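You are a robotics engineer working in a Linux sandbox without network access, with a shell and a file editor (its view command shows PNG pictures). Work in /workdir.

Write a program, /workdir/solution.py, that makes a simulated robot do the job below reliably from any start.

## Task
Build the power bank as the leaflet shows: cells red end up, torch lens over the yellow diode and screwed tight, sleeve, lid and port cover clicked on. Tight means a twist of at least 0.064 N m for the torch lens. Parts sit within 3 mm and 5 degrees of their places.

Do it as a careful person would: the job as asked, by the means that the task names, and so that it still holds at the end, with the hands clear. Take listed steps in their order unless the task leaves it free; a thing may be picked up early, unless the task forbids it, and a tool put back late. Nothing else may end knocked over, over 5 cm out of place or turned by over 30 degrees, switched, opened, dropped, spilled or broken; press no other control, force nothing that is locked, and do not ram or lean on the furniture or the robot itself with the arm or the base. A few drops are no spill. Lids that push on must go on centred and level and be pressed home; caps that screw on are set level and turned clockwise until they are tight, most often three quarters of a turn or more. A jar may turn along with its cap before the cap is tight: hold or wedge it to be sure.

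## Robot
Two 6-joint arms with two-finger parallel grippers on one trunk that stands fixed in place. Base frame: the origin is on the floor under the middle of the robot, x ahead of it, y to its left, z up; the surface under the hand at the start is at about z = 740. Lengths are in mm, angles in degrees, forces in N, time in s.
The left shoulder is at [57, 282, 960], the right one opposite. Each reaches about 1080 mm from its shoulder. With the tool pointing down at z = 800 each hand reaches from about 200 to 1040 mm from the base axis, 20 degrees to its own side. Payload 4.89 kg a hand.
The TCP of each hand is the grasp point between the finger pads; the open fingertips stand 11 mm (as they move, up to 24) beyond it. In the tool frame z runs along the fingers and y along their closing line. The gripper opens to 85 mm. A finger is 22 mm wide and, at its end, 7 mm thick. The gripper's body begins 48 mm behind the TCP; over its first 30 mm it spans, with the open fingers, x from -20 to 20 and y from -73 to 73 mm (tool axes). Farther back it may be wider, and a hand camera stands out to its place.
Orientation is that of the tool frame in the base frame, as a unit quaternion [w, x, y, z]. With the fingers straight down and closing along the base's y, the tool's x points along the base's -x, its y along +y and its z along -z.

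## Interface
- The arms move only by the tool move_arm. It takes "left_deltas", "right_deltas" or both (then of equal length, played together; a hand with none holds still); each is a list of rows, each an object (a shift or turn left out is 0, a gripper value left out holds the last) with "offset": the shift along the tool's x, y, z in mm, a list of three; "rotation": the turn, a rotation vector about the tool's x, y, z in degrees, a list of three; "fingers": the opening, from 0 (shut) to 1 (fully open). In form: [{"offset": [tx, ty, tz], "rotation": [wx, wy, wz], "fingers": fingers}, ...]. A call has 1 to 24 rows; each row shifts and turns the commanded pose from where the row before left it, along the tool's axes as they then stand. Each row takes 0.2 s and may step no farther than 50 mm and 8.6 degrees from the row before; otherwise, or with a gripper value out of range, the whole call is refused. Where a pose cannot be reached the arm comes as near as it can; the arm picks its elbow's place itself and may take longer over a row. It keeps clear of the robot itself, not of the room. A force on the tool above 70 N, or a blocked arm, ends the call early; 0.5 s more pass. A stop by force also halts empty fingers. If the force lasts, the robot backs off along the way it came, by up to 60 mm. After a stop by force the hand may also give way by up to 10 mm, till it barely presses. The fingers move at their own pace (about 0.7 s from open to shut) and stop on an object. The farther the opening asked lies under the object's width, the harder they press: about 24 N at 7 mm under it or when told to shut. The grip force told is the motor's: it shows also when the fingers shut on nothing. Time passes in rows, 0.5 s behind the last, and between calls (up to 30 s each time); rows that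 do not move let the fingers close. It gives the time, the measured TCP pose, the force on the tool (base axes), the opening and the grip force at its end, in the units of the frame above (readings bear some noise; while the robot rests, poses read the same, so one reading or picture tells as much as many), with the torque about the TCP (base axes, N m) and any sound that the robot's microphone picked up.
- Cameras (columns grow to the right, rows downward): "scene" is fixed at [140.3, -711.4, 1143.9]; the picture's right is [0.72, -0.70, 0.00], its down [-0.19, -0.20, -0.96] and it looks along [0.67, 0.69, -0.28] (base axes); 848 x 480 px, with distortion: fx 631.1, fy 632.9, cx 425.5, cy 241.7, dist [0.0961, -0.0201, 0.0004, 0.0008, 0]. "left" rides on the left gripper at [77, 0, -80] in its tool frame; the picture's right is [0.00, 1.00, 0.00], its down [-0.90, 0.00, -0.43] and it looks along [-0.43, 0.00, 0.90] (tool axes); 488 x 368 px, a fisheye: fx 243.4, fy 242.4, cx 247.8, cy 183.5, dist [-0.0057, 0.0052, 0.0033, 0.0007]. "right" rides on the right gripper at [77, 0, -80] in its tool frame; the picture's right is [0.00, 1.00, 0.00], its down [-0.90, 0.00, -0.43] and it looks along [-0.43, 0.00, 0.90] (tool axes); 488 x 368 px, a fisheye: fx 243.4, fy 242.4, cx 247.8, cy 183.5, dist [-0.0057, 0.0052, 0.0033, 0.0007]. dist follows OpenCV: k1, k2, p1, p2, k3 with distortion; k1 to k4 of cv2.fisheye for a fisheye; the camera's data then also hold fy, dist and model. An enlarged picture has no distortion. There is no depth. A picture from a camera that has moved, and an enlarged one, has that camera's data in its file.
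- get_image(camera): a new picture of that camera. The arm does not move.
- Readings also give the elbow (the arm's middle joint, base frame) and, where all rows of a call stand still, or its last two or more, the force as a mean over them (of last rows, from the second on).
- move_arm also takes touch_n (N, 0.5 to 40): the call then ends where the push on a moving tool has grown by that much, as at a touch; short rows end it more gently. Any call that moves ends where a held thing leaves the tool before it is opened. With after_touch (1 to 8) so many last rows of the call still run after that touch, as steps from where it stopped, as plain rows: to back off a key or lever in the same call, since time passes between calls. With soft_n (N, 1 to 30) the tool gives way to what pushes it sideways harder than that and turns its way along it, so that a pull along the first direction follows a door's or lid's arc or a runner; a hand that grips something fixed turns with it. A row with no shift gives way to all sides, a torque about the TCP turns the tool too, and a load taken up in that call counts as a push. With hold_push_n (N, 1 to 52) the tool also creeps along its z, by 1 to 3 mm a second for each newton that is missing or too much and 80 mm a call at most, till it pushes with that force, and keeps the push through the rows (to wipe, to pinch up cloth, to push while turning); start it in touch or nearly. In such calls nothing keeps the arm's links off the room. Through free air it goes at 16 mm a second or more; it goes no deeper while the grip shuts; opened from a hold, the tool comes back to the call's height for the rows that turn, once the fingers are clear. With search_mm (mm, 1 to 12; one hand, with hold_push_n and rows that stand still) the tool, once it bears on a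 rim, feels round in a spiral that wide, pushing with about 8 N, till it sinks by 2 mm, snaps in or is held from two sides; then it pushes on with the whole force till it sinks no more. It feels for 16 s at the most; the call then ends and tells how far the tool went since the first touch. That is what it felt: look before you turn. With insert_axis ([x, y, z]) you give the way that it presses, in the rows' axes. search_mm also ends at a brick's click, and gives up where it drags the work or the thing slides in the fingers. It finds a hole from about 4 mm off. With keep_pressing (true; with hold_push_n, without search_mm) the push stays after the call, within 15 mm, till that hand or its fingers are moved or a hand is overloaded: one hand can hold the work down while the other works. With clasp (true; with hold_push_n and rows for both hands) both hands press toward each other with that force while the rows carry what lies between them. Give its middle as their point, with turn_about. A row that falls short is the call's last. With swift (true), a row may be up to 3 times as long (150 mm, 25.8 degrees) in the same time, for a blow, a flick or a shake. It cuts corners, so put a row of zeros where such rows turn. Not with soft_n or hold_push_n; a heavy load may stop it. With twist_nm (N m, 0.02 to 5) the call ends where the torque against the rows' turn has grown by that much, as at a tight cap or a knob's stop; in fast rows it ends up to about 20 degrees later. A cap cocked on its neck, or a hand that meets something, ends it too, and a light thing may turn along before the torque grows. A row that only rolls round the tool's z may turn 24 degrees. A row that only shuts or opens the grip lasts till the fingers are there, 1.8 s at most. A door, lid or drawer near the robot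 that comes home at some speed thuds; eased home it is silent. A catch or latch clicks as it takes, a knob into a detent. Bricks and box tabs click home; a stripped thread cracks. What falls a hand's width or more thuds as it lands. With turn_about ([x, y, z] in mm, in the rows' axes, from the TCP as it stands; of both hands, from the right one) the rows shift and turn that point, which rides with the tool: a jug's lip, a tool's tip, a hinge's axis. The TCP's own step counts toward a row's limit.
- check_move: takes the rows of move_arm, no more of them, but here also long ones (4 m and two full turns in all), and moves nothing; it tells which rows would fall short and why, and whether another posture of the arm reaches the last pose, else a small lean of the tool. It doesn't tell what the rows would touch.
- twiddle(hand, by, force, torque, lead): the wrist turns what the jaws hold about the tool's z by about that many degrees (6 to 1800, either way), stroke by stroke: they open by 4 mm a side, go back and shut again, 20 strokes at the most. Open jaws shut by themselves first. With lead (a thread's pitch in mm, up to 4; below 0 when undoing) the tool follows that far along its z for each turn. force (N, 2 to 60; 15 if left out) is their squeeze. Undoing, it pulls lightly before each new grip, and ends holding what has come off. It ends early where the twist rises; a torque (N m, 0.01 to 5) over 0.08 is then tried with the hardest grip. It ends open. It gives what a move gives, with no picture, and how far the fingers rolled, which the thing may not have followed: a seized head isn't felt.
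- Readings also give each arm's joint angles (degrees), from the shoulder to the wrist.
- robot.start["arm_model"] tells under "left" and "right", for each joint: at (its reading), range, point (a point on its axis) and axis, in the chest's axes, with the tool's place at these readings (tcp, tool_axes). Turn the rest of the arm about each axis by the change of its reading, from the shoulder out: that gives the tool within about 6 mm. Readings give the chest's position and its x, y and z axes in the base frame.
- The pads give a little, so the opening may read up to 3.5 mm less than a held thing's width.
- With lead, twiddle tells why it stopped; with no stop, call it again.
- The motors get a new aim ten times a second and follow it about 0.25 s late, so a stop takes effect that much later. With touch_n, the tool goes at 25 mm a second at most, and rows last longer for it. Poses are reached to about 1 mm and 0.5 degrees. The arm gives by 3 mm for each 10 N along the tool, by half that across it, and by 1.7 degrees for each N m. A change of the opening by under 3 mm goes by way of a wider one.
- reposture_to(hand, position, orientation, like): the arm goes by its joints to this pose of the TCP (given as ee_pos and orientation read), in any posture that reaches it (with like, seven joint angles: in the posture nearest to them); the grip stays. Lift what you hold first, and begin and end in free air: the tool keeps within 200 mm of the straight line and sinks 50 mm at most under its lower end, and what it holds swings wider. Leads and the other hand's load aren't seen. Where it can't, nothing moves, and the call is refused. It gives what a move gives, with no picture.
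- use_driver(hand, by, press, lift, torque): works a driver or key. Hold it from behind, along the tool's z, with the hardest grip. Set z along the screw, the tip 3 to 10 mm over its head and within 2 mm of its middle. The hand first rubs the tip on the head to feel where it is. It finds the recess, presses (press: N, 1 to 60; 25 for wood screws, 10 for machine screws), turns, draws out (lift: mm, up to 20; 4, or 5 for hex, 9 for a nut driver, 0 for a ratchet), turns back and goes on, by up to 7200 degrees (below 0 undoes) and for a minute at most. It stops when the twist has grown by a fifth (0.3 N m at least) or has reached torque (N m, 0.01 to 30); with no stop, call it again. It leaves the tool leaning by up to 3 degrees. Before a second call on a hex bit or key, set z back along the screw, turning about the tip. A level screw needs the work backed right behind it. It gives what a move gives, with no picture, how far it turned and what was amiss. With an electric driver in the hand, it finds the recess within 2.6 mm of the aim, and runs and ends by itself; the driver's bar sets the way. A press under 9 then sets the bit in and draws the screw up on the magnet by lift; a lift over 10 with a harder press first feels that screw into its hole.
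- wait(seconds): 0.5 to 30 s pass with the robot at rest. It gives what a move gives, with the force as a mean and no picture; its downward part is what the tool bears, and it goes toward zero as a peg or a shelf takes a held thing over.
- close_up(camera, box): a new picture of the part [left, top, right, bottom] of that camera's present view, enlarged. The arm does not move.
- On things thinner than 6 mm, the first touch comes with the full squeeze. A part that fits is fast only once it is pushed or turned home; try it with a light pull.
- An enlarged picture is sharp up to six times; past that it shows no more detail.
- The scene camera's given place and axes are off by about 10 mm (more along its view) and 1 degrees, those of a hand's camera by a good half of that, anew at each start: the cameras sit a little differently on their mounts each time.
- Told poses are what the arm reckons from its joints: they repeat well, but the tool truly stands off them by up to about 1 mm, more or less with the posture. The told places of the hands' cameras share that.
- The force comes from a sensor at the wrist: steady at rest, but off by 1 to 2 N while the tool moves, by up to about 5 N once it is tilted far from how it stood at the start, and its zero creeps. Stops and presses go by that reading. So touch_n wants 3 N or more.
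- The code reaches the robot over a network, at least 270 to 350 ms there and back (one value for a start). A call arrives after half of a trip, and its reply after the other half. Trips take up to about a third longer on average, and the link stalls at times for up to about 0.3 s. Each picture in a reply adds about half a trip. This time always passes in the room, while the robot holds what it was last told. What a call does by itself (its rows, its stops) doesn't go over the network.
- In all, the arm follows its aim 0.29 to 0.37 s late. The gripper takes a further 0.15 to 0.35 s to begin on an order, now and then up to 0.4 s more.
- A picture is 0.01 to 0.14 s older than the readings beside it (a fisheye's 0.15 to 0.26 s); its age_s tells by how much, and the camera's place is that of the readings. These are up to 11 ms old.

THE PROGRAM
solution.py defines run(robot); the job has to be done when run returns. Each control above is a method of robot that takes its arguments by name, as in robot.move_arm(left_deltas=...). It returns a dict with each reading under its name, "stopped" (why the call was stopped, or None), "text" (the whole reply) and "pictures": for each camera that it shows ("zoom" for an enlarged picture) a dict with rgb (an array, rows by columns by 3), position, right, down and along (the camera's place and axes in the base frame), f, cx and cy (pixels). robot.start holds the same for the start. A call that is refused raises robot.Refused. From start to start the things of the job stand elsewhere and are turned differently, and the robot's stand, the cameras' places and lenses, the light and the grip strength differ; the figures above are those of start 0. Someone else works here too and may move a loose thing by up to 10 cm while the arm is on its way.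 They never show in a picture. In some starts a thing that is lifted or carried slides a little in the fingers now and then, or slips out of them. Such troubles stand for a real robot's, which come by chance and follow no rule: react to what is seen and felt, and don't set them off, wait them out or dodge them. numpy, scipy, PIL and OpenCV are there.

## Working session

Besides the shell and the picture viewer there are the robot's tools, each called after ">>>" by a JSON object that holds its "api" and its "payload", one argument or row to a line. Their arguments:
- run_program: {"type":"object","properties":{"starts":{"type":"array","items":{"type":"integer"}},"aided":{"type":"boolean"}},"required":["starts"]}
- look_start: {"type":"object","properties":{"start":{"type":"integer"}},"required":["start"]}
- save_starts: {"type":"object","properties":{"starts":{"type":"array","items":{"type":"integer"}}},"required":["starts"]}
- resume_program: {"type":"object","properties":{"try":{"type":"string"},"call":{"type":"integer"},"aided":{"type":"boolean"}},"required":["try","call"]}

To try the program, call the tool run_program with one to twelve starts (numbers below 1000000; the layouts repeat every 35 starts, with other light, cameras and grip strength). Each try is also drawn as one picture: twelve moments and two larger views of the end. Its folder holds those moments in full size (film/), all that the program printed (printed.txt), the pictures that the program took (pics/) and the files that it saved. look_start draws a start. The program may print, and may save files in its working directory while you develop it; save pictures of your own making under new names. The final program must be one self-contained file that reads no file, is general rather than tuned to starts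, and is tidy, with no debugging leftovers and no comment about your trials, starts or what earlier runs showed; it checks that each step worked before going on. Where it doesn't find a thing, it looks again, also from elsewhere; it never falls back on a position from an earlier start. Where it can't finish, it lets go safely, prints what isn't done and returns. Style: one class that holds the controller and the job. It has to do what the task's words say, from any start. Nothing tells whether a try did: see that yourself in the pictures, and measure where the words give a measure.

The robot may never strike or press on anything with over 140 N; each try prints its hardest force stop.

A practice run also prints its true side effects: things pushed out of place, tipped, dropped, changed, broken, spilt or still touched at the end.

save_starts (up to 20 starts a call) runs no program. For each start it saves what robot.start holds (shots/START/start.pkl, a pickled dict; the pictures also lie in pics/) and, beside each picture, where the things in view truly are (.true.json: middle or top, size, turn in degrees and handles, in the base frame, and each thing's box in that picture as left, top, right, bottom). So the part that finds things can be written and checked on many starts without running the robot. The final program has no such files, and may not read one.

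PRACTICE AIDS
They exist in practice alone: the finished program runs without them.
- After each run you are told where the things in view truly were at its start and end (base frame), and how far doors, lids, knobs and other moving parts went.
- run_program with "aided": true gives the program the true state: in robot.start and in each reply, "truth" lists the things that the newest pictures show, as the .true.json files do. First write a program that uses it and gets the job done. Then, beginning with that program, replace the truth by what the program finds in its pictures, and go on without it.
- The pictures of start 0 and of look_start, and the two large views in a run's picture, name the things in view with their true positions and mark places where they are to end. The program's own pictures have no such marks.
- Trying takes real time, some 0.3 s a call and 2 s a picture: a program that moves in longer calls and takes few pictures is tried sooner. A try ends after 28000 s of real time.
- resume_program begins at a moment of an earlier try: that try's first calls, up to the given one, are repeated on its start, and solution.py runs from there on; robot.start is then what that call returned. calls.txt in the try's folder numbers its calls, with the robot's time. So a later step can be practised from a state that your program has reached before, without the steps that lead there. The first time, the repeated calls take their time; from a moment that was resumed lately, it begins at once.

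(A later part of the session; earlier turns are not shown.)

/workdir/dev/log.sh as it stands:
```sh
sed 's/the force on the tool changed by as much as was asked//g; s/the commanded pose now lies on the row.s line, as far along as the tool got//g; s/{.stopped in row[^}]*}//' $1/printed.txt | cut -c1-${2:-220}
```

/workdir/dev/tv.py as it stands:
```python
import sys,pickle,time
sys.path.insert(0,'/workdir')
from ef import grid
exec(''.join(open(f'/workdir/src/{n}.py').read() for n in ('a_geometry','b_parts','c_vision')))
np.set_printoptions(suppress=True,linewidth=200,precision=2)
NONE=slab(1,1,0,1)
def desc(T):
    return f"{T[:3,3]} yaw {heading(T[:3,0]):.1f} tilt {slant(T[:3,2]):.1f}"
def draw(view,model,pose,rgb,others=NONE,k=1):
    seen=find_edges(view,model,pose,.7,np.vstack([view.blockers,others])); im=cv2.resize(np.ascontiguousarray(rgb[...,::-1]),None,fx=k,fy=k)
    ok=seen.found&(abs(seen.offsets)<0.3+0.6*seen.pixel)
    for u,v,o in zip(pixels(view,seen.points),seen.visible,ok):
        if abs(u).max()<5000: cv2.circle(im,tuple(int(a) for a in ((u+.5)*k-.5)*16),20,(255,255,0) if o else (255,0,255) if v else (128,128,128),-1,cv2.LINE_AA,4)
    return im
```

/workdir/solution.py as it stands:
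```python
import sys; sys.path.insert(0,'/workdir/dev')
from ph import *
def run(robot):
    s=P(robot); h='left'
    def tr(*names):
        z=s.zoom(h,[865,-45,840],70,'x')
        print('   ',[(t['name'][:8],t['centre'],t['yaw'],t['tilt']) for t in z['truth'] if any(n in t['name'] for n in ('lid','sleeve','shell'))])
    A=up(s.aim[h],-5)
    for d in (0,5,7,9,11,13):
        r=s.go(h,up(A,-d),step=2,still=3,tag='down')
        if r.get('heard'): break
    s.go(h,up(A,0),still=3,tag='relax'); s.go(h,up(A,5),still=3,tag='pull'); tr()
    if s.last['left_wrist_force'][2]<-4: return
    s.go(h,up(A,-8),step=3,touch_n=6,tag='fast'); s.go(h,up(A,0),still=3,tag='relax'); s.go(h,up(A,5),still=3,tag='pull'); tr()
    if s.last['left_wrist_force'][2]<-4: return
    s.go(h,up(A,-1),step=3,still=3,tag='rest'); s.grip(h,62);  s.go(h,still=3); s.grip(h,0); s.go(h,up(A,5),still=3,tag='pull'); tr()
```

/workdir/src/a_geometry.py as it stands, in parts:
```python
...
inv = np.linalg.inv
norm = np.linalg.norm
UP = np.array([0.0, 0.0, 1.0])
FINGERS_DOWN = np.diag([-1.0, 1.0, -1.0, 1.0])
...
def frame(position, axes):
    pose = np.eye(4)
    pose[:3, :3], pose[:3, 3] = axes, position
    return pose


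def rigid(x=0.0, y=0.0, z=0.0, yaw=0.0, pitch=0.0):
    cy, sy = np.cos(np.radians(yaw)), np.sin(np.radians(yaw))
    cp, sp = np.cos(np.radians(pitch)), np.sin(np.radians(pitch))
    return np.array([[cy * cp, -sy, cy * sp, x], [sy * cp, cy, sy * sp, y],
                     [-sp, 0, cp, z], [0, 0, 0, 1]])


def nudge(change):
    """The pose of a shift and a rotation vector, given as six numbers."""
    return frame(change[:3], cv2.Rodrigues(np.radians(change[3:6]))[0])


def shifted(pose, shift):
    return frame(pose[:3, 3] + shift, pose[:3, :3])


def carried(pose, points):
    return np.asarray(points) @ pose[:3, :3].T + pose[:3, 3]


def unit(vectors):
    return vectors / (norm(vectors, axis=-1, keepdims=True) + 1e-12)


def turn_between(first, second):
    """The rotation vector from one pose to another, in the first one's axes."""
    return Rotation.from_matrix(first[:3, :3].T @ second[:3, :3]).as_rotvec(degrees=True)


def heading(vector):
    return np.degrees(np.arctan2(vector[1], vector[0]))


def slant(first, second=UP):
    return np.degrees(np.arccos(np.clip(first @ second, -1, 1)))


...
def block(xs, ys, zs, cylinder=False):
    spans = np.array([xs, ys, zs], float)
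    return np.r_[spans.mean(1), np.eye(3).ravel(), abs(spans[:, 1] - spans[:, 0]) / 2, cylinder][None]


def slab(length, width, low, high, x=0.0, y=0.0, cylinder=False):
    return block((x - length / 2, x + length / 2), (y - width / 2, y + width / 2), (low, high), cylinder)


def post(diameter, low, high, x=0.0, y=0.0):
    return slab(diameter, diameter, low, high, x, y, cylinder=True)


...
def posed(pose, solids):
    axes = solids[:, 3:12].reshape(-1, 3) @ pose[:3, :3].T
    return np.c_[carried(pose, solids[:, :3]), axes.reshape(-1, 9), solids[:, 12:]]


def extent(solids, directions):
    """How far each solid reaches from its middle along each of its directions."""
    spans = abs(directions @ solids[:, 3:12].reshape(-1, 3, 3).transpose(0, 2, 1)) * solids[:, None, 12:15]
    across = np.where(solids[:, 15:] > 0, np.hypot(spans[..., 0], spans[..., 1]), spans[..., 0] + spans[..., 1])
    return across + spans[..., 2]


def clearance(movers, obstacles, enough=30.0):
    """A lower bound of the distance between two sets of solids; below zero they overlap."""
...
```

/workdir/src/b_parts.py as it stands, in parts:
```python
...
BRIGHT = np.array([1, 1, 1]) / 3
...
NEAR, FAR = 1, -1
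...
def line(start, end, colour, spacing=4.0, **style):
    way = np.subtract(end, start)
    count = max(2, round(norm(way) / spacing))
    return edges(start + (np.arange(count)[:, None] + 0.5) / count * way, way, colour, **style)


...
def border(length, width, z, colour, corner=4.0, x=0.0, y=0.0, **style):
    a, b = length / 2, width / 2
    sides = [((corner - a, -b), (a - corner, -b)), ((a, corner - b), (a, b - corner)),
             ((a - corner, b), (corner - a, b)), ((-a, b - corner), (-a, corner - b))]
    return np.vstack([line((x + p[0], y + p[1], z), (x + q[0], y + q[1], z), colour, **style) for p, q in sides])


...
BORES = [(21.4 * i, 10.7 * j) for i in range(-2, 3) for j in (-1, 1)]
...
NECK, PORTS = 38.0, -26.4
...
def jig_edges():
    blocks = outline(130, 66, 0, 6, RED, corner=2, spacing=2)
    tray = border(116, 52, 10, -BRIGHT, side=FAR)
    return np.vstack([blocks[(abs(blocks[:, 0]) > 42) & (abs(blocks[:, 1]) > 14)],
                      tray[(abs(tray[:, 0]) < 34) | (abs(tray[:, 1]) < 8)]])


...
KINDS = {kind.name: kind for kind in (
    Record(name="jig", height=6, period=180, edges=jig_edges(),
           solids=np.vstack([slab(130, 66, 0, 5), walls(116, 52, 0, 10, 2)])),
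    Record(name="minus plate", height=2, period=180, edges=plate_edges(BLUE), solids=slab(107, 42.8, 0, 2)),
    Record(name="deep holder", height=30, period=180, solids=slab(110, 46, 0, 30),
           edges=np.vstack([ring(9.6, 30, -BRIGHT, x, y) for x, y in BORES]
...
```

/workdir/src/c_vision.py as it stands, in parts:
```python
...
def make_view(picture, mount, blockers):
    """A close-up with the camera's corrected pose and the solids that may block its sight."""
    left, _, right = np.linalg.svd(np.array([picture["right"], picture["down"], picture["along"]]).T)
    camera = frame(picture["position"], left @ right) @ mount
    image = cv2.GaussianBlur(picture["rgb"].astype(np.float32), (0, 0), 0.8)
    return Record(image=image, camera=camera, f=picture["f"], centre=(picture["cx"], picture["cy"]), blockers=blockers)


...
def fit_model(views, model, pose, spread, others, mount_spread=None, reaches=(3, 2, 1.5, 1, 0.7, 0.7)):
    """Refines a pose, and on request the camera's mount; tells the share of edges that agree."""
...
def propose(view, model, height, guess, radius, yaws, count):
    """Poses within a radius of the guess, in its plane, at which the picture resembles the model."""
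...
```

```bash
cd /workdir; sh dev/log.sh runs/010_start0 200 | tail -32;  sh dev/log.sh runs/011_start0 200 | head -24; sh dev/log.sh runs/021_start0 260 | head -30; cat runs/010_start0/solution.py 2>/dev/null | head -60
```

```text
 t338.7 r want [ 925.  -200.   776.7] at [924.8, -199.8, 776.8] F [0.2, 0.0, 0.3] T [0.01, 0.02, -0.01] w 54.1 g 0.1  
grip t341.6 r want None at [924.8, -199.8, 776.5] F [-0.5, -0.4, 0.2] T [0.06, -0.08, -0.01] w 35.8 g 23.8  
 t343.2 r want [ 925.  -200.   874.7] at [925.1, -200.5, 874.2] F [-0.3, 0.2, -0.5] T [-0.02, -0.04, -0.03] w 35.8 g 24.4  
   truth circuit board [925.0, -201.0, 858.0] -90.0 0 [854.0, 862.0]
 t345.9 r want [865.  -45.3 852.7] at [865.7, -44.8, 852.7] F [-0.6, 0.0, -0.3] T [-0.01, -0.08, -0.03] w 35.8 g 23.3  
touch t349.8 r want [865.  -45.3 837.7] at [865.9, -45.2, 845.6] F [-0.8, -0.2, 0.8] T [0.03, -0.1, -0.02] w 35.8 g 23.6 stopped in row 12 (right hand): ;  
press t351.4 r want [865.1 -45.2 843.6] at [865.9, -45.2, 845.5] F [-1.2, -0.7, 3.4] T [0.06, -0.06, -0.03] w 35.8 g 23.3  
   truth circuit board [866.0, -45.0, 829.0] -90.0 0 [825.0, 833.0]
 t353.2 r want [865.3 -45.2 845.5] at [865.9, -45.2, 845.5] F [-0.4, -0.4, 2.3] T [0.05, -0.06, -0.02] w 35.8 g 23.3  
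grip t355.0 r want None at [865.8, -45.3, 844.8] F [-0.6, -0.4, 0.2] T [0.06, -0.1, -0.03] w 48.0 g 0.1  
 t356.5 r want [865.  -45.3 913.7] at [864.9, -45.7, 913.0] F [-0.6, 0.3, -0.4] T [-0.04, -0.07, -0.03] w 70.1 g 0.2  
   truth circuit board [865.0, -45.0, 826.0] -90.0 0 [823.0, 830.0]
 t360.9 r want [ 600. -300. 1000.] at [600.5, -299.8, 1000.3] F [-0.7, -0.2, 0.4] T [0.04, -0.1, -0.04] w 70.1 g 0.0  
 t365.6 l want [915.  243.4 890.2] at [914.8, 242.4, 888.3] F [-0.4, -0.3, 0.8] T [0.06, -0.05, 0.01] w 70.4 g 0.2  
 t367.6 l want [915.  243.4 820.2] at [915.3, 243.1, 818.9] F [-0.4, -0.3, 0.9] T [0.06, -0.05, 0.01] w 70.4 g 0.1  
grip t370.5 l want None at [915.1, 242.9, 819.1] F [-0.9, -0.5, 0.6] T [0.05, -0.11, 0.02] w 51.5 g 23.9  
 t372.2 l want [915.  243.4 929.2] at [914.1, 242.9, 929.0] F [-0.2, -0.6, -0.3] T [0.1, -0.01, -0.02] w 51.5 g 23.9  
   truth case sleeve [915.0, 240.0, 895.0] -90.0 0 [858.0, 932.0]
 t375.5 l want [865.  -41.9 907.2] at [864.9, -42.3, 905.7] F [0.0, -0.2, -0.1] T [0.02, -0.02, 0.0] w 51.5 g 24.0  
touch t380.0 l want [865.  -41.9 892.2] at [864.8, -42.3, 892.6] F [-0.4, -0.5, -0.1] T [0.07, -0.04, 0.01] w 51.5 g 24.1  
touch t385.8 l want [865.  -41.9 826.2] at [864.4, -42.3, 829.1] F [-1.4, -1.2, -1.0] T [0.08, 0.0, 0.01] w 51.5 g 24.2 stopped in row 23 (left hand): ;  {'heard': 'snap', 'stopped in row 23 (left han
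press t387.4 l want [865.  -41.9 827.1] at [864.4, -42.3, 829.1] F [-2.9, -2.0, 1.3] T [0.09, 0.07, 0.02] w 51.5 g 23.6  
press t389.0 l want [864.8 -42.  825.7] at [864.4, -42.3, 829.1] F [-3.4, -2.0, 4.8] T [0.11, 0.06, 0.03] w 51.5 g 23.8  
press t390.7 l want [864.8 -42.  823.7] at [864.4, -42.2, 829.1] F [-4.0, -1.9, 7.9] T [0.12, 0.09, 0.04] w 51.5 g 23.8  
press t392.4 l want [864.8 -42.  821.7] at [864.5, -42.2, 829.1] F [-4.1, -2.0, 11.3] T [0.17, 0.19, 0.04] w 51.5 g 24.1  
press t394.0 l want [864.8 -42.  819.7] at [864.5, -42.2, 829.0] F [-4.4, -1.6, 14.4] T [0.12, 0.25, 0.03] w 51.5 g 23.5  
press t395.7 l want [864.8 -42.  817.7] at [864.5, -42.2, 829.0] F [-5.4, -1.7, 17.3] T [0.13, 0.28, 0.03] w 51.5 g 23.9  
   truth case sleeve [865.0, -45.0, 795.0] -90.0 0 [758.0, 832.0]
 t397.5 l want [864.8 -42.  829. ] at [864.6, -42.2, 829.0] F [-2.7, -2.1, -0.4] T [-0.03, 0.06, 0.02] w 51.5 g 24.0  
grip t399.1 l want None at [864.9, -42.0, 829.4] F [0.0, -0.7, 0.3] T [0.09, 0.0, 0.0] w 64.6 g 0.1  
 t400.6 l want [865.  -41.9 902.2] at [865.1, -41.4, 902.3] F [-0.2, -0.6, 0.2] T [0.07, -0.03, 0.0] w 70.1 g 0.0  
   truth case sleeve [865.0, -45.0, 795.0] -90.0 0 [758.0, 832.0]
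 t403.0 l want [915.  103.4 847.2] at [914.9, 104.0, 847.5] F [-0.2, -0.3, 0.3] T [0.02, -0.04, 0.01] w 70.1 g 0.0  
 t405.0 l want [915.  103.4 777.2] at [914.9, 103.8, 777.3] F [0.3, -0.1, 0.4] T [0.01, 0.05, 0.01] w 70.1 g 0.0  
grip t408.1 l want None at [914.8, 103.8, 777.5] F [-0.2, -0.7, 0.4] T [0.1, -0.04, 0.0] w 51.5 g 23.2  
 t409.8 l want [915.  103.4 887.2] at [914.4, 103.0, 887.3] F [0.1, -0.2, -0.4] T [0.01, 0.03, -0.02] w 51.5 g 24.0  
   truth top lid [915.0, 99.0, 868.0] -90.0 0 [858.0, 878.0]
 t412.5 l want [865.  -41.6 865.2] at [864.9, -41.8, 865.0] F [-0.4, -0.7, -0.3] T [0.07, -0.05, 0.01] w 51.5 g 23.6  
touch t415.6 l want [865.  -41.6 847.2] at [865.0, -41.7, 859.7] F [-0.9, 0.2, 0.0] T [0.04, 0.0, 0.03] w 51.5 g 23.9 stopped in row 8 (left hand): ;  
press t417.3 l want [865.  -41.6 857.7] at [865.0, -41.8, 858.0] F [0.0, -0.4, -0.1] T [0.07, 0.01, 0.0] w 51.5 g 23.4  
press t418.9 l want [865.  -41.7 855.8] at [864.7, -41.5, 856.8] F [0.1, -0.8, 1.9] T [0.06, 0.04, -0.01] w 51.5 g 23.7  
press t420.6 l want [864.9 -41.6 854.1] at [864.6, -41.4, 856.7] F [0.1, -0.7, 4.3] T [0.07, 0.05, -0.01] w 51.5 g 23.8  
press t422.3 l want [864.9 -41.6 852.1] at [864.6, -41.4, 856.6] F [0.1, -0.4, 7.1] T [0.03, 0.1, 0.0] w 51.5 g 24.1  
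press t423.9 l want [864.9 -41.6 850.1] at [864.6, -41.3, 856.5] F [-0.3, -0.4, 10.7] T [0.05, 0.09, 0.0] w 51.5 g 24.0  
   truth top lid [865.0, -45.0, 837.0] -90.0 0 [827.0, 847.0]
 t425.7 l want [864.9 -41.6 856.5] at [864.6, -41.3, 856.8] F [0.4, -0.3, 2.0] T [0.01, 0.0, 0.0] w 51.5 g 23.3  
grip t427.4 l want None at [864.6, -41.3, 856.8] F [0.1, -0.1, 0.3] T [0.01, 0.01, -0.01] w 63.7 g 0.1  {'heard': 'snap'}
 t429.5 l want [865.  -41.6 925.2] at [864.8, -41.9, 924.6] F [0.3, -0.6, -0.1] T [0.07, 0.02, -0.02] w 70.7 g 0.0  
   truth top lid [865.0, -45.0, 837.0] -90.0 0 [827.0, 848.0]
 t431.3 l want [ 500.  450. 1000.] at [863.6, -40.9, 934.1] F [0.3, -0.6, -0.1] T [0.05, 0.04, -0.02] w 70.7 g 0.1  
 t435.2 r want [ 941.  -370.   846.8] at [940.6, -370.1, 846.6] F [0.2, 0.4, 0.2] T [-0.07, 0.04, -0.02] w 30.1 g 0.0  
 t437.2 r want [ 941.  -370.   776.8] at [940.8, -370.1, 776.6] F [0.0, -0.2, -0.1] T [0.04, 0.0, -0.02] w 30.1 g 0.1  
grip t439.5 r want None at [940.8, -370.2, 777.1] F [-0.2, 0.7, 0.1] T [-0.09, 0.0, -0.03] w 12.5 g 23.6  
 t441.1 r want [ 941.  -370.   897.8] at [940.3, -369.6, 897.3] F [0.4, -0.2, -0.6] T [0.04, 0.06, -0.05] w 12.2 g 23.6  
 t444.1 r want [865.  -18.4 875.8] at [882.6, -93.9, 899.3] F [13.4, -23.1, -0.1] T [3.27, 1.85, -0.47] w 12.2 g 24.0  
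touch t446.7 r want [865.  -18.4 860.8] at [882.7, -92.9, 897.5] F [-0.2, -1.5, -1.7] T [0.23, -0.08, -0.01] w 12.2 g 24.0 stopped in row 6 (right hand):  (hand on the other arm);  
 t542.2 r want [865.3 -83.  868.5] at [865.4, -82.9, 868.6] F [-1.1, -0.7, -0.7] T [0.11, -0.15, -0.04] w 38.1 g 0.0  
grip t543.8 r want None at [865.3, -83.0, 868.6] F [-0.8, -0.3, -0.4] T [0.06, -0.12, -0.02] w 25.0 g 9.3  
base t545.7 r want None at [865.3, -83.0, 868.6] F [-0.7, -0.2, -0.1] T [0.03, -0.1, -0.02] w 25.0 g 8.9  
turn 0 t547.9 r want [865.3 -83.  868.6] at [865.3, -83.0, 868.5] F [-1.1, -0.3, -0.7] T [0.06, -0.14, -0.02] w 25.0 g 8.5  
    [('case sle', [865.0, -45.0, 795.0], -90.0, 0), ('top lid', [865.0, -45.0, 837.0], -90.0, 0), ('torch le', [865.0, -83.0, 849.0], -18.0, 0), ('bottom s', [865.0, -45.0, 753.0], -90.0, 0)]
turn 1 t550.7 r want [865.3 -83.  868.5] at [865.3, -83.0, 868.5] F [-0.9, 0.1, -0.5] T [0.01, -0.12, -0.03] w 25.0 g 9.6  
turn 2 t553.0 r want [865.3 -83.  868.5] at [865.3, -83.0, 868.5] F [-0.9, 0.0, -0.2] T [0.02, -0.11, -0.03] w 25.0 g 9.0  
turn 3 t555.2 r want [865.3 -83.  868.5] at [865.2, -83.1, 868.5] F [-1.0, 0.8, -0.7] T [-0.11, -0.13, -0.04] w 25.0 g 9.2  
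    [('case sle', [865.0, -45.0, 795.0], -90.0, 0), ('top lid', [865.0, -45.0, 837.0], -90.0, 0), ('torch le', [865.0, -83.0, 849.0], -48.0, 0), ('bottom s', [865.0, -45.0, 753.0], -90.0, 0)]
turn 4 t557.8 r want [865.3 -83.  868.5] at [865.2, -83.1, 868.5] F [-1.0, 0.2, -0.1] T [-0.01, -0.11, -0.03] w 25.0 g 8.5  
turn 5 t559.9 r want [865.3 -83.  868.5] at [865.2, -83.1, 868.4] F [-0.7, -0.1, 0.2] T [0.03, -0.06, -0.03] w 25.0 g 9.1  
turn 6 t561.9 r want [865.2 -83.1 868.5] at [865.2, -83.1, 868.4] F [-0.8, 0.5, -1.0] T [-0.06, -0.1, -0.03] w 25.0 g 9.3  
    [('case sle', [865.0, -45.0, 795.0], -90.0, 0), ('top lid', [865.0, -45.0, 837.0], -90.0, 0), ('torch le', [865.0, -83.0, 848.0], -60.0, 0), ('bottom s', [865.0, -45.0, 753.0], -90.0, 0)]
turn 7 t564.5 r want [865.2 -83.1 868.5] at [865.2, -83.1, 868.4] F [-0.8, -0.4, -1.0] T [0.06, -0.09, -0.01] w 25.0 g 9.2  
turn 8 t566.6 r want [865.2 -83.1 868.4] at [865.2, -83.1, 868.4] F [-0.6, 0.2, -1.1] T [-0.02, -0.07, 0.01] w 25.0 g 8.7  
turn 9 t568.6 r want [865.2 -83.1 868.4] at [865.2, -83.1, 868.4] F [-1.2, 0.0, 0.5] T [0.0, -0.14, 0.03] w 25.0 g 8.7  
    [('case sle', [865.0, -45.0, 795.0], -90.0, 0), ('top lid', [865.0, -45.0, 837.0], -90.0, 0), ('torch le', [865.0, -83.0, 848.0], -72.0, 0), ('bottom s', [865.0, -45.0, 753.0], -90.0, 0)]
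turn 10 t571.2 r want [865.2 -83.1 868.4] at [865.2, -83.1, 868.4] F [-0.9, 0.6, -0.5] T [-0.08, -0.1, 0.03] w 25.0 g 9.1  
turn 11 t573.2 r want [865.2 -83.1 868.4] at [865.2, -83.1, 868.4] F [-0.7, -0.1, -0.3] T [0.01, -0.09, 0.03] w 25.0 g 8.8  
turn 12 t575.3 r want [865.2 -83.1 868.4] at [865.2, -83.1, 868.4] F [0.1, -0.1, -0.1] T [0.0, 0.02, 0.05] w 25.0 g 9.1  
    [('case sle', [865.0, -45.0, 795.0], -90.0, 0), ('top lid', [865.0, -45.0, 837.0], -91.0, 0), ('torch le', [865.0, -83.0, 848.0], -78.0, 0), ('bottom s', [865.0, -45.0, 753.0], -91.0, 0)]
turn 13 t578.0 r want [865.2 -83.1 868.4] at [865.2, -83.1, 868.4] F [-0.5, 0.3, -0.8] T [-0.04, -0.06, 0.03] w 25.0 g 8.8  
turn 14 t580.1 r want [865.2 -83.1 868.4] at [865.2, -83.1, 868.4] F [-1.0, 0.2, -1.1] T [-0.03, -0.15, 0.01] w 25.0 g 9.3  
turn 15 t582.2 r want [865.2 -83.1 868.4] at [865.2, -83.1, 868.4] F [-1.1, -0.1, -0.6] T [0.0, -0.15, -0.01] w 25.0 g 8.3  
    [('case sle', [865.0, -45.0, 795.0], -90.0, 0), ('top lid', [865.0, -45.0, 837.0], -90.0, 0), ('torch le', [865.0, -83.0, 848.0], -78.0, 0), ('bottom s', [865.0, -45.0, 753.0], -90.0, 0)]
turn 16 t584.8 r want [865.2 -83.1 868.4] at [865.2, -83.1, 868.3] F [-0.6, 0.3, -0.1] T [-0.04, -0.08, 0.0] w 25.0 g 8.0  
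turn 17 t586.8 r want [865.2 -83.1 868.4] at [865.2, -83.1, 868.3] F [-1.5, -0.2, -0.9] T [0.01, -0.19, 0.06] w 25.0 g 8.7  
turn 18 t588.8 r want [865.2 -83.1 868.4] at [865.2, -83.1, 868.3] F [-0.5, 0.4, 0.0] T [-0.07, -0.06, 0.07] w 25.0 g 8.9  
    [('case sle', [865.0, -45.0, 795.0], -90.0, 0), ('top lid', [865.0, -45.0, 837.0], -91.0, 0), ('torch le', [865.0, -83.0, 848.0], -81.0, 0), ('bottom s', [865.0, -45.0, 753.0], -91.0, 0)]
turn 19 t591.4 r want [865.2 -83.1 868.3] at [865.2, -83.2, 868.3] F [-1.1, 0.5, 0.1] T [-0.11, -0.14, 0.05] w 25.0 g 8.9  
import sys; sys.path.insert(0,'/workdir/dev')
from ph import *
def run(robot):
    s=P(robot); h='right'
    J=np.array([865,-45.3])
    s.go('left',up(s.aim['left'],60),tool(500,450,1000))
    def step(name,h,p,yaw,ztip,ztop,w,Jy,seat,lead,tilt=0,press=3,off=(0,0)):
        def at(p,z,yaw): return T(*p,z+4,yaw)@DOWN@T(pitch=tilt)@T(z=4-tip(w))
        G=at(p,ztip,yaw); dz=seat-ztop
        s.go(h,up(s.aim[h],max(0,920-s.aim[h][2,3])),up(G,920-G[2,3]),up(G,70),w=w+18); s.zoom(h,[*p,ztop],75,name+' hover')
        s.go(h,G); s.zoom(h,[*p,ztop],75,name+' pre')
        s.grip(h,0); s.go(h,up(G,dz+lead+25)); z=s.zoom(h,[*p,ztop+dz+lead+25],75,name+' held'); s.truth(z,name)
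        Q=at(J+off,ztip+dz,Jy)
        s.go(h,up(Q,lead+25),up(Q,lead+3)); s.zoom(h,[*J,seat],75,name+' over')
        s.go(h,up(Q,lead-12),step=1,touch_n=3,tag='touch') 
        if not s.last['stopped']: s.go(h,up(Q,-6),step=3,touch_n=3,tag='touch')
        for i in range(press): s.go(h,up(s.aim[h],-2),still=2,tag='press')
        z=s.zoom(h,[*J,seat],75,name+' in'); s.truth(z,name)
        s.go(h,up(s.aim[h],s.pose(h)[2,3]-s.aim[h][2,3]))
        s.grip(h,w+12); s.go(h,up(Q,70),w=70); z=s.zoom(h,[*J,seat],75,name+' done'); s.truth(z,name)
    step('shallow',h,(634,-77),63,743,752,46,90,821,10,press=1)
    step('plus',h,(842,-340),90,753.5,758,43,90,823,8,press=1)
    step('board',h,(925,-200),90,753.5,757.6,36,90,824.6,6,press=1)
    s.go('right',up(s.aim['right'],60),tool(600,-300,1000))
    step('sleeve','left',(915,240),-90,800,822,52,-90,834,72,tilt=-12,press=6)
```

```bash
cd /workdir; cat > src/d_robot.py <<'E'
# The hand and the arm

WRIST_TO_TCP, WRIST_LINK, SIDE_OFFSET, FULL_STRETCH = 242.0, 100.0, 134.0, 817.0
PALM = slab(40, 146, -100, -48)
HAND_BODY = np.vstack([PALM, post(76, -150, -88), block((-54, -20), (-20, 20), (-115, -72)),
                       block((38, 101), (-15, 15), (-112, -74)), post(92, -295, -150)])


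def finger_length(opening):
    """How far the fingertips stand beyond the TCP."""
    return np.interp(opening, [0, 18, 36, 46, 60, 85], [24.1, 24.4, 23.2, 21.7, 19.1, 11.1])


def finger_solids(opening, closing_to=85.0):
    tip, inner = finger_length(min(opening, closing_to)), min(opening, closing_to) / 2
    sections = ((11, 8, tip - 10, tip), (11, 13, tip - 37, tip - 10), (20, 30, -48, tip - 36))
    return np.vstack([block((-x, x), (side * inner, side * (opening / 2 + thickness)), (back, front))
                      for side in (-1, 1) for x, thickness, back, front in sections])


def hand_solids(opening, closing_to=85.0):
    return np.vstack([finger_solids(opening, closing_to), HAND_BODY])


def lowest(solids):
    return (solids[:, 2] - extent(solids, UP[None, None])[:, 0]).min()


def posture(arm, pose):
    """The stretch that is left, the turn of the last joint and the wrist's height over the shoulder."""
    wrist = pose[:3, 3] - WRIST_TO_TCP * pose[:3, 2] - arm.base
    azimuth = np.arctan2(wrist[1], wrist[0]) + arm.side * np.arcsin(SIDE_OFFSET / np.hypot(wrist[0], wrist[1]))
    outward = np.array([np.cos(azimuth), np.sin(azimuth), 0])
    link = unit((pose[:3, 2] @ outward) * UP - pose[2, 2] * outward)
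    joint = wrist - WRIST_LINK * link
    return Record(slack=FULL_STRETCH - np.hypot(joint @ outward, joint[2]), outward=outward,
                  roll=np.degrees(np.arctan2(-pose[:3, 1] @ link, -pose[:3, 0] @ link)), height=min(wrist[2], joint[2]))


def within_reach(arm, pose, slack=4.0):
    """The pose, drawn towards the shoulder as far as the arm needs."""
    for _ in range(5):
        joints = posture(arm, pose)
        if joints.slack > slack - 0.1:
            break
        pose = shifted(pose, (joints.slack - slack) * joints.outward)
    return pose


def between(arm, start, end):
    """Poses from start to end that keep the last joint within its range."""
    rolls = np.array([posture(arm, start).roll, posture(arm, end).roll])
    first, last = start @ rigid(yaw=rolls[0]), end @ rigid(yaw=rolls[1])
    shift, turn = end[:3, 3] - start[:3, 3], turn_between(first, last)
    count = 1 + int(max(norm(shift) / 40, (norm(turn) + abs(rolls[1] - rolls[0])) / 8))
    return [shifted(first, t * shift) @ nudge(np.r_[0, 0, 0, t * turn]) @ rigid(yaw=-rolls @ (1 - t, t))
            for t in np.linspace(0, 1, count + 1)]


def column(arm, pose, rise):
    """Poses that lead from above down to a pose, without moving along the fingers' closing line."""
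    way = unit(UP - pose[2, 1] * pose[:3, 1])
    return [within_reach(arm, shifted(pose, way * height), 2)
            for height in np.linspace(rise, 0, 2 + int(max(rise, 0) / 25))]


def rows_through(start, poses, step):
    """The rows of move_arm that lead through the poses, and the pose after each row."""
    rows, reached = [], []
    for end in poses:
        shift, turn = end[:3, 3] - start[:3, 3], turn_between(start, end)
        count = 1 + int(max(norm(shift) / (step + 0.01), norm(turn) / 8.4))
        for k in range(count):
            before, after = (shifted(start, shift * t) @ nudge(np.r_[0, 0, 0, turn * t])
                             for t in (k / count, (k + 1) / count))
            rows.append({"offset": (shift @ before[:3, :3] / count).tolist(), "rotation": (turn / count).tolist()})
            reached.append(after)
        start = end
    return rows, reached


E
cat > tmp/t2.py <<'E'
exec(open('/workdir/dev/tv.py').read()); exec(open('/workdir/src/d_robot.py').read())
for s in (0,7,8,31,15):
    st=pickle.load(open(f'shots/{s}/start.pkl','rb'))
    for h,side in(('left',1),('right',-1)):
        arm=Record(base=np.array([60,420*side,960.]),side=side); q=st[h+'_orientation']; M=frame(st[h+'_ee_pos'],Rotation.from_quat([*q[1:],q[0]]).as_matrix())
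        p=posture(arm,M); j=st[h+'_joint angles']; print(s,h,round(p.roll,1),j[-1],round(p.slack,1),round(817-np.sqrt(425**2+392**2+2*425*392*np.cos(np.radians(j[3]))),1))
E
python tmp/t2.py
```

```text
0 left 1.1 1.1 262.3 262.4
0 right -13.1 13.2 271.7 271.4
7 left -10.8 -10.8 305.5 305.5
7 right -7.9 7.9 204.2 204.2
8 left -7.7 -7.7 238.8 238.8
8 right 41.6 -41.6 359.9 359.9
31 left -52.1 -52.0 524.7 524.6
31 right 2.0 -2.1 198.6 198.6
15 left 3.4 3.4 275.4 275.1
15 right -6.2 6.2 296.2 296.2
```

```bash
cd /workdir; cat > src/e_job.py <<'E'
# The job: width across the fingers, heights of the fingertips over the part's underside in order of
# preference, shifts of the grip along the part, and the steepest tilt of the hand for fitting it

GRIPS = {name: Record(width=width, tips=tips, shifts=shifts, steepest=steepest)
         for name, width, tips, shifts, steepest in (
    ("minus plate", 42.8, (-2.5,), (0, -15, 15, -28, 28), 24),
    ("deep holder", 46, (14, 20), (0, -15, 15, -30, 30), 24),
    ("cell", 18, (49,), (0,), 24),
    ("shallow holder", 46, (3, 5.5, 7.5), (0, -15, 15, -30, 30), 24),
    ("plus plate", 42.8, (-2.5,), (0, -15, 15, -28, 28), 24),
    ("circuit board", 36, (-2.5,), (0, -15, 15, -28, 28), 24),
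    ("sleeve", 52, (54,), (0, -15, 15, -30, 30), 16),
    ("lid", 52, (6.5,), (0, -15, 15, -30, 30), 16),
    ("torch lens", 25, (3,), (0,), 0),
    ("port cover", 12, (4.2,), (0,), 16),
)}


def step(name, on, z, lead, x=0.0, y=0.0, yaw=0.0, ledge=-np.inf, falls=False, clicks=0.0):
    """A part's place over the mat, centred on the part that it goes on.

    lead is how far it slides in, ledge how high over that place the fingertips have to stop,
    falls whether it drops the rest of the way, and clicks the hardest push for its catch.
    """
    return Record(name=name, on=on, offset=rigid(x, y, z, yaw), lead=lead, ledge=ledge, falls=falls, clicks=clicks)


STEPS = [step("minus plate", "jig", 4, 0, ledge=7.5, falls=True),
         step("deep holder", "jig", 6, 4),
         *[step("cell", "deep holder", 6, 12, x, y, ledge=67, falls=True) for x, y in sorted(BORES, key=lambda b: -b[1])],
         step("shallow holder", "cell pack", 61.5, 9.5),
         step("plus plate", "shallow holder", 73, 6, ledge=0),
         step("circuit board", "plus plate", 75, 4, ledge=0),
         step("sleeve", "circuit board", 10, 68, clicks=20),
         step("lid", "sleeve", 79.5, 5, clicks=24),
         step("torch lens", "lid", 96.3, 4, NECK),
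         step("port cover", "lid", 93.5, 3, PORTS, yaw=90, clicks=10)]

# The bench around the jig, with x away from the robot and z from the mat up

TABLE_HEIGHT, MAT = 740.0, Record(xs=(-158, 116), ys=(-364, 350), thickness=8.0)
FLOOR = np.vstack([block((-500, 600), (-900, 900), (-60, -MAT.thickness)), block(MAT.xs, MAT.ys, (-30, 0))])
RACKS = np.vstack([slab(30, 212, 0, 20, x, 216) for x in (-120, -60)])
LEAFLET = posed(rigid(156, 33, -MAT.thickness, pitch=-50.5), block((0, 345), (-212, 212), (-6, 0)))
FURNITURE = np.vstack([LEAFLET, block((165, 375), (-179, 245), (-8, 0)), block((112, 130), (-358, -282), (0, 58)),
                       block((-220, 30), (-700, -389), (-8, 44)), block((-195, 5), (-680, -415), (0, 140)),
                       block((25, 310), (-700, -398), (-8, 15)),
                       block((-120, 180), (366, 600), (-8, 44)), block((-95, 155), (395, 580), (0, 110))])
SEARCH_ROUNDS = [[(x, y) for y in (-290, -100) for x in (-185, 25)] + [(x, y) for y in (90, 280) for x in (-185, 25)],
                 [(x, y) for y in (-320, -170, 0, 170, 300) for x in (-90, 140)],
                 [(x, y) for y in (-380, -200, 0, 200, 380) for x in (-280, -100, 80, 230)]]
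PUT_DOWN_SPOTS = [(x, y) for x in (-235, -300) for y in (0, 130, -130, 260, -260)]

CRUISE_HEIGHT = 82.0
GOOD_SCORE = 0.75
LENS_TORQUE = 0.1
ATTEMPTS = 8


def same_poses(kind, pose):
    """All poses in which a part would look the same."""
    return [pose @ rigid(yaw=yaw) for yaw in range(0, 360, kind.period or 15)]


def grasps(kind, steepest):
    """Poses of the tool in a part's frame, the handiest first."""
    grip, found = GRIPS[kind.name], []
    for tilt, shift, (rank, tip), spare, yaw in itertools.product(
            range(-48, 49, 8), grip.shifts, enumerate(grip.tips), (16, 8), (0, 180) if kind.period == 360 else (0,)):
        if abs(tilt) <= steepest:
            tool = (rigid(shift, 0, tip + 11 * abs(np.sin(np.radians(tilt))), yaw) @ FINGERS_DOWN
                    @ rigid(pitch=tilt) @ rigid(z=-finger_length(grip.width)))
            cost = abs(tilt) / 4 + abs(shift) / 3 + 3 * rank + (16 - spare) / 2
            found.append(Record(tool=tool, opening=grip.width + spare, tip=tip, cost=cost))
    return sorted(found, key=lambda grasp: grasp.cost)


E
cat > src/f_class.py <<'E'
class PowerBankBuilder:
    """Moves the arms, keeps track of the parts and builds the power bank.

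    InterruptedError ends one attempt at a step; RuntimeError ends the job.
    """

    def __init__(self, robot):
        self.robot, self.reading = robot, robot.start
        self.arms = [self.make_arm(name, side) for name, side in (("right", -1), ("left", 1))]
        self.bench = rigid(z=TABLE_HEIGHT + MAT.thickness)
        self.fixtures = posed(self.bench, FLOOR)
        self.parts, self.sounds, self.fitted = [], [], {}
        self.steps_done = 0

    def make_arm(self, name, side):
        picture = self.reading["pictures"][name]
        arm = Record(name=name, side=side, mount=np.eye(4), load=None, lens=picture,
                     base=np.add(self.reading["chest position"], self.reading["arm_model"][name]["point"][0]))
        arm.aim = self.tool_pose(arm)
        arm.camera = inv(arm.aim) @ frame(picture["position"], np.array([picture[k] for k in ("right", "down", "along")]).T)
        arm.home = rigid(*(arm.base + (400, -20 * side, 60))) @ FINGERS_DOWN
        return arm

    # Readings and motion

    def call(self, control, **arguments):
        self.reading = getattr(self.robot, control)(**arguments)
        self.sounds.append(str(self.reading.get("heard", "")))

    def heard(self, sound, since):
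        return any(sound in text for text in self.sounds[since:])

    def tool_pose(self, arm):
        w, x, y, z = self.reading[f"{arm.name}_orientation"]
        return frame(self.reading[f"{arm.name}_ee_pos"], Rotation.from_quat([x, y, z, w]).as_matrix())

    def opening(self, arm):
        return self.reading[f"{arm.name}_grip_width"]

    def force(self, arm):
        return np.array(self.reading[f"{arm.name}_wrist_force"])

    def move(self, arm, poses, step=45.0, rest=1, **options):
        """Moves through the poses and rests there; tells whether nothing stopped the hand."""
        rows, reached = rows_through(arm.aim, poses, step)
        rows += [{"offset": [0, 0, 0]}] * rest
        track = np.array([arm.aim, *reached])
        for first in range(0, len(rows), 24):
            self.call("move_arm", **{f"{arm.name}_deltas": rows[first:first + 24]}, **options)
            stopped = self.reading["stopped"] or any("out of reach" in key for key in self.reading)
            if stopped:
                break
        actual = self.tool_pose(arm)
        if not stopped:
            arm.aim = track[-1]
            if options or rest < 3 and abs(self.force(arm)[2]) < 3:
                error = np.r_[0.3 * (inv(arm.aim) @ actual)[:3, 3], 0.2 * turn_between(arm.aim, actual)]
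                arm.aim = arm.aim @ nudge(error)
        elif "as was asked" in self.reading["text"]:
            row = np.argmin(norm((track[1:, :3, 3] + track[:-1, :3, 3]) / 2 - actual[:3, 3], axis=1))
            way = unit(track[row + 1, :3, 3] - track[row, :3, 3])
            arm.aim = shifted(track[row + 1], way * (way @ (actual[:3, 3] - track[row + 1, :3, 3])))
        else:
            arm.aim = actual
        self.check_load(arm)
        return not stopped

    def grip(self, arm, opening):
        self.call("move_arm", **{f"{arm.name}_deltas": [{"fingers": min(opening / 85, 1.0)}]})

    def check_load(self, arm):
        part = arm.load
        if part and self.opening(arm) < GRIPS[part.kind.name].width - 3:
            part.pose, arm.load = self.tool_pose(arm) @ part.hold, None
            raise InterruptedError(f"the {part.kind.name} left the fingers")

    def obstacles(self, without=None):
        held = [arm.load for arm in self.arms] + [without]
        return np.vstack([self.fixtures] + [posed(part.pose, part.kind.solids) for part in self.parts
                                            if not any(part is other for other in held)])

    def moving_solids(self, arm):
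        hand = hand_solids(self.opening(arm))
        return np.vstack([hand, posed(arm.load.hold, arm.load.kind.solids)]) if arm.load else hand

    def aloft(self, arm, pose, height=CRUISE_HEIGHT):
        """The pose, raised until hand and load are that high over the mat and clear of everything."""
        moving, obstacles = self.moving_solids(arm), self.obstacles()
        pose = shifted(pose, UP * max(0, self.bench[2, 3] + height - lowest(posed(pose, moving))))
        for _ in range(80):
            if clearance(posed(within_reach(arm, pose), moving), obstacles) > 12:
                break
            pose = shifted(pose, 4 * UP)
        return within_reach(arm, pose)

    def rise(self, arm, least=0.0):
        """The way up from where the hand is to where it can travel."""
        height = self.aloft(arm, shifted(arm.aim, least * UP))[2, 3] - arm.aim[2, 3]
        return column(arm, arm.aim, height)[-2::-1] if height > 1 else []

    def travel(self, arm, pose):
        """Goes over everything to a pose, or to the nearest free one above it."""
        for other in self.arms:
            if other is not arm and pose is not arm.home and norm(other.aim[:3, 3] - other.home[:3, 3]) > 30:
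                self.travel(other, other.home)
        route = self.rise(arm)
        crossing = [self.aloft(arm, passed) for passed in between(arm, [arm.aim, *route][-1], self.aloft(arm, pose))]
        heights = np.array([passed[2, 3] for passed in crossing])
        raised = (heights - 15 * np.maximum(abs(np.arange(len(heights))[:, None] - np.arange(len(heights))) - 1, 0)).max(1)
        route += [within_reach(arm, shifted(passed, UP * (high - passed[2, 3]))) for passed, high in zip(crossing, raised)]
        if not self.move(arm, route + crossing[-1:], rest=2):
            raise InterruptedError(f"the {arm.name} arm was stopped on its way")

    def lower(self, arm, pose, step=5.0, touch=5.0):
        """Feels its way down to a pose; tells how far short of it the hand came to bear on something."""
        for _ in range(8):
            if self.move(arm, column(arm, pose, arm.aim[2, 3] - pose[2, 3])[1:], step, rest=0, touch_n=touch):
                break
            touched = self.tool_pose(arm)[2, 3]
            if touched < pose[2, 3] + 2:
                break
            self.move(arm, [shifted(arm.aim, -2.5 * UP)], rest=3)
            advanced = touched - self.tool_pose(arm)[2, 3]
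            if advanced < 1.2:
                self.ease(arm)
                break
        return self.tool_pose(arm)[2, 3] - pose[2, 3]

    def ease(self, arm, pull=0.0):
        """Takes the push off the tool, or pulls it up by some millimetres."""
        self.move(arm, [shifted(arm.aim, UP * (self.tool_pose(arm)[2, 3] - arm.aim[2, 3] + pull))], step=2, rest=3)

    # Looking

    def look(self, arm, point, radius):
        """A close-up of the room within a radius of a point."""
        tool, lens = self.tool_pose(arm), arm.lens
        ray = carried(inv(tool @ arm.camera), point)
        middle = (lens["cx"], lens["cy"]) + lens["f"] * np.arccos(unit(ray)[2]) * unit(ray[:2])
        size, half = np.array(lens["rgb"].shape[1::-1]), max(lens["f"] * np.arctan(radius / norm(ray)), 32)
        middle = np.clip(middle, half / 2, size - half / 2)
        box = np.r_[np.maximum(middle - half, 0), np.minimum(middle + half, size)]
        picture = self.robot.close_up(camera=arm.name, box=[int(edge) for edge in box])["pictures"]["zoom"]
        return make_view(picture, arm.mount, posed(tool, np.vstack([finger_solids(self.opening(arm)), PALM])))

    def visit(self, arm, point, distance, radius, turn=0.0, tilt=-5.0, ahead=20.0):
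        """Brings the camera to that distance from a point, which it sees that far ahead of the tool's axis."""
        axes = rigid(yaw=heading(point - arm.base) + turn) @ FINGERS_DOWN @ rigid(pitch=tilt)
        sight = distance * rigid(pitch=-ahead)[:3, 2]
        self.travel(arm, shifted(axes, point - carried(axes, arm.camera[:3, 3] + sight)))
        return self.look(arm, point, radius)

    def nearest_arm(self, point):
        return min(self.arms, key=lambda arm: norm(point - arm.base))

    def ground(self, point):
        x, y, _ = carried(inv(self.bench), point)
        on_mat = MAT.xs[0] < x < MAT.xs[1] and MAT.ys[0] < y < MAT.ys[1]
        return self.bench[2, 3] - (0 if on_mat else MAT.thickness)

    def settle(self, view, kind, pose, others):
        """Fits a loose part; one that is about level on the table, the mat or its strips is put there exactly."""
        small = kind.solids[0, 12] < 20
        lean = 0.1 if small else 5
        fit = fit_model([view], kind.edges, pose, [10, 10, 6, lean, lean, 10 if kind.period else 0.01], others)
        top, ground = carried(fit.pose, kind.height * UP), self.ground(fit.pose[:3, 3])
        level = min([ground, ground + 8] if kind.height < 3 else [ground], key=lambda z: abs(z - fit.pose[2, 3]))
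        if abs(level - fit.pose[2, 3]) > (12 if small else 3) or slant(fit.pose[:3, 2]) > 3:
            return fit
        sight = view.camera[:3, 3] - top
        x, y, _ = top + sight * (level + kind.height - top[2]) / sight[2]
        resting = fit_model([view], kind.edges, rigid(x, y, level, heading(fit.pose[:3, 0])),
                            [3, 3, 0.1 if small else 0.5, 0.05, 0.05, 3 if kind.period else 0.01], others, reaches=(1.5, 1, 0.7))
        return resting if resting.score > fit.score - 0.1 else fit

    def detect(self, view, kind, guess, radius, others, yaws=None, count=3):
        """Loose parts of a kind that a picture shows near the guess, the surest first."""
        yaws = np.arange(0, kind.period or 1, 4) if yaws is None else yaws
        fits = [self.settle(view, kind, pose, others) for pose in propose(view, kind.edges, kind.height, guess, radius, yaws, count)]
        return sorted((fit for fit in fits if fit.score > GOOD_SCORE), key=lambda fit: -fit.score * (2 + fit.visible))

    def find_jig(self):
        arm, kind = self.arms[0], KINDS["jig"]
        for x, y in itertools.product((880, 760, 1000), (-40, 130, -210)):
            guess = rigid(x, y, self.bench[2, 3])
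            view = self.visit(arm, guess[:3, 3], 380, 200)
            for fit in self.detect(view, kind, guess, 160, self.fixtures):
                self.parts.append(Record(kind=kind, pose=fit.pose, fitted=True, seen_with=None))
                self.fitted["jig"] = self.parts[-1]
                return
        raise RuntimeError("the jig was not found")

    def calibrate(self, arm):
        """Finds how the camera really sits on the hand from several views of the jig."""
        jig, views = self.fitted["jig"], []
        poses = ((0, 0, 25), (45, 15, 38), (80, -12, 15), (20, -25, 5), (-45, 15, 38), (-80, -12, 15), (-20, -25, 5))
        for turn, tilt, ahead in poses:
            views.append(self.visit(arm, jig.pose[:3, 3], 210, 90, turn, tilt, ahead))
        sightings = []
        for view in views:
            fits = [fit_model([view], jig.kind.edges, pose, [10, 10, 10, 2, 2, 3], self.fixtures)
                    for pose in propose(view, jig.kind.edges, jig.kind.height, jig.pose, 30, (-2, 0, 2), 1)]
            sightings += [(view, fit.pose) for fit in fits if fit.score > GOOD_SCORE]
        if len(sightings) < 4:
            raise RuntimeError(f"the {arm.name} camera does not see the jig")
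        corners = np.array([(x, y, 0) for x in (-65, 65) for y in (-33, 33)])

        def mismatch(change):
            true = carried(jig.pose @ nudge(change[:6]), corners)
            gaps = [carried(view.camera @ nudge(change[6:]) @ inv(view.camera) @ pose, corners) - true for view, pose in sightings]
            return np.r_[np.ravel(gaps), change / (20, 20, 20, 0.01, 0.01, 5, 8, 8, 8, 1, 1, 1)]

        change = least_squares(mismatch, np.zeros(12)).x
        for view in views:
            view.camera = view.camera @ nudge(change[6:])
        fit = fit_model(views, jig.kind.edges, jig.pose @ nudge(change[:6]), [5, 5, 5, 0.05, 0.05, 2], self.fixtures,
                        [5, 5, 5, 1, 1, 1], reaches=(3, 2, 1.5, 1, 1, 0.7, 0.7, 0.7))
        if fit.score < GOOD_SCORE:
            raise RuntimeError(f"the {arm.name} camera could not be calibrated")
        arm.mount = arm.mount @ nudge(change[6:]) @ fit.mount
        jig.pose = fit.pose
        self.place_bench()

    def place_bench(self):
        jig = self.fitted["jig"]
        self.bench = rigid(*jig.pose[:3, 3], yaw=heading(jig.pose[:3, 0]) % 180 - 90)
        jig.pose = self.bench @ rigid(yaw=-90)
        self.fixtures = posed(self.bench, np.vstack([FLOOR, RACKS, FURNITURE]))

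    def missing(self, name):
        return sum(step.name == name for step in STEPS) - sum(part.kind.name == name for part in self.parts)

    def add_sightings(self, views):
        """Takes up those of the missing parts that the views show, the large ones first."""
        for name in sorted(GRIPS, key=lambda name: -np.prod(KINDS[name].solids[:, 12:15].max(0))):
            kind, others = KINDS[name], self.obstacles()
            if not self.missing(name):
                continue
            fits = [fit for view in views
                    for fit in self.detect(view, kind, view.middle, 160, others, count=14 if name == "cell" else 3)]
            for fit in sorted(fits, key=lambda fit: -fit.score * (2 + fit.visible)):
                taken = np.vstack([posed(self.bench, FURNITURE)] + [posed(p.pose, p.kind.solids) for p in self.parts])
                if self.missing(name) and clearance(posed(fit.pose, kind.solids), taken) > -0.8 * min(kind.height, 6):
                    self.parts.append(Record(kind=kind, pose=fit.pose, fitted=False, seen_with=None))

    def survey(self, rounds):
        """Looks over the bench, round by round and each time from other sides, until no part is missing."""
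        for number, points in enumerate(rounds):
            views = []
            for x, y in points:
                middle = self.bench @ rigid(x, y)
                arm = self.nearest_arm(middle[:3, 3])
                views.append(self.visit(arm, middle[:3, 3], 330, 165, turn=(0, 35, -35)[number % 3]))
                views[-1].middle = middle
            self.add_sightings(views)
            if not any(self.missing(name) for name in GRIPS):
                return
        raise RuntimeError("not found: " + ", ".join(name for name in GRIPS if self.missing(name)))

    def prepare(self):
        for arm in self.arms:
            self.travel(arm, arm.home)
        self.find_jig()
        for arm in self.arms:
            self.calibrate(arm)
        self.survey(SEARCH_ROUNDS)


def run(robot):
    PowerBankBuilder(robot).prepare()
E
python - <<'E'
s=open('/workdir/src/b_parts.py').read()
s=s.replace("    tray = border(116, 52, 10, -BRIGHT, side=FAR)\n    return np.vstack([blocks[(abs(blocks[:, 0]) > 42) & (abs(blocks[:, 1]) > 14)],\n                      tray[(abs(tray[:, 0]) < 34) | (abs(tray[:, 1]) < 8)]])","    return blocks[(abs(blocks[:, 0]) > 42) & (abs(blocks[:, 1]) > 14)]")
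open('/workdir/src/b_parts.py','w').write(s)
E
cat > dev/build.sh <<'E'
cd /workdir; cat src/a_geometry.py src/b_parts.py src/c_vision.py src/d_robot.py src/e_job.py src/f_class.py > dev/core.py; python -m py_compile dev/core.py
E
cat > dev/wrap.py <<'E'
"""dev wrapper: logs calls and views"""
import sys,pickle,time,traceback,os,importlib
sys.path.insert(0,'/workdir/dev')
import numpy as np, cv2
import core
from core import *
np.set_printoptions(suppress=True,linewidth=200,precision=2)
def desc(T): return f"{T[:3,3]} yaw {heading(T[:3,0]):.1f} tilt {slant(T[:3,2]):.1f}"
class Spy:
    def __init__(s,robot):
        s.r=robot; s.start=robot.start; s.Refused=robot.Refused; s.n=0; s.shots=[]; s.log=open('log.txt','w',buffering=1); s.owner=None; s.t0=time.time()
    def __getattr__(s,name):
        f=getattr(s.r,name)
        def g(**kw):
            who='>'.join([fr.name for fr in traceback.extract_stack()[:-1] if fr.filename.endswith('core.py') and fr.name not in('call','run','build','<listcomp>')][-4:])
            r=f(**kw); s.n+=1
            if name=='close_up':
                z=dict(r['pictures']['zoom']); h=kw['camera']; z['jpg']=cv2.imencode('.png',z.pop('rgb'))[1]; z.update(hand=h,who=who,call=s.n,truth=r.get('truth'))
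                b=s.owner; arm=[a for a in b.arms if a.name==h][0]; z.update(tool=b.tool_pose(arm),w=b.opening(arm),mount=arm.mount.copy())
                s.shots.append(z); pickle.dump(z,open('shots.stream','ab')); print(f'{s.n} pic#{len(s.shots)-1} {h} {who}',file=s.log)
            else:
                h=kw.get('hand') or ('left' if 'left_deltas' in kw else 'right')
                ex={k:v for k,v in r.items() if not k.startswith(('left_','right_','chest','stopped in')) and 'joints allow' not in k and k not in ('time','stopped','text','pictures','truth')}
                st=r['stopped'] or ''; st='TOUCH' if 'as was asked' in st and 'hand on' not in st else st
                print(f"{s.n} t{r['time']:.0f} {h[0]} {who} n{len(kw.get(h+'_deltas',[]))} at {r[h+'_ee_pos']} F {r[h+'_wrist_force']} Tz {r[h+'_ft_torque'][2]} w {r[h+'_grip_width']}",st,ex or '',file=s.log)
            return r
        return g
def make(robot,cls=None):
    spy=Spy(robot); b=(cls or core.PowerBankBuilder)(spy); spy.owner=b; return b,spy
E
cat > solution.py <<'E'
import sys; sys.path.insert(0,'/workdir/dev')
from wrap import *
def run(robot):
    b,spy=make(robot)
    try:
        b.prepare()
    except Exception: traceback.print_exc(file=sys.stdout)
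    print('bench',desc(b.bench),'real s',time.time()-spy.t0,'cpu',time.process_time())
    for a in b.arms: print(a.name,a.mount[:3,3],turn_between(np.eye(4),a.mount))
    for p in b.parts: print(p.kind.name,desc(p.pose))
    for name,arm in (('lid',b.arms[1]),('minus plate',b.arms[0])):
        for p in b.parts:
            if p.kind.name==name:
                for turn,tilt,ahead in ((0, 0, 25), (45, 15, 38), (80, -12, 15), (20, -25, 5), (-45, 15, 38), (-80, -12, 15), (-20, -25, 5)):
                    b.visit(arm,p.pose[:3,3],210,80,turn,tilt,ahead)
E
sh dev/build.sh
```

```text
(no output)
```

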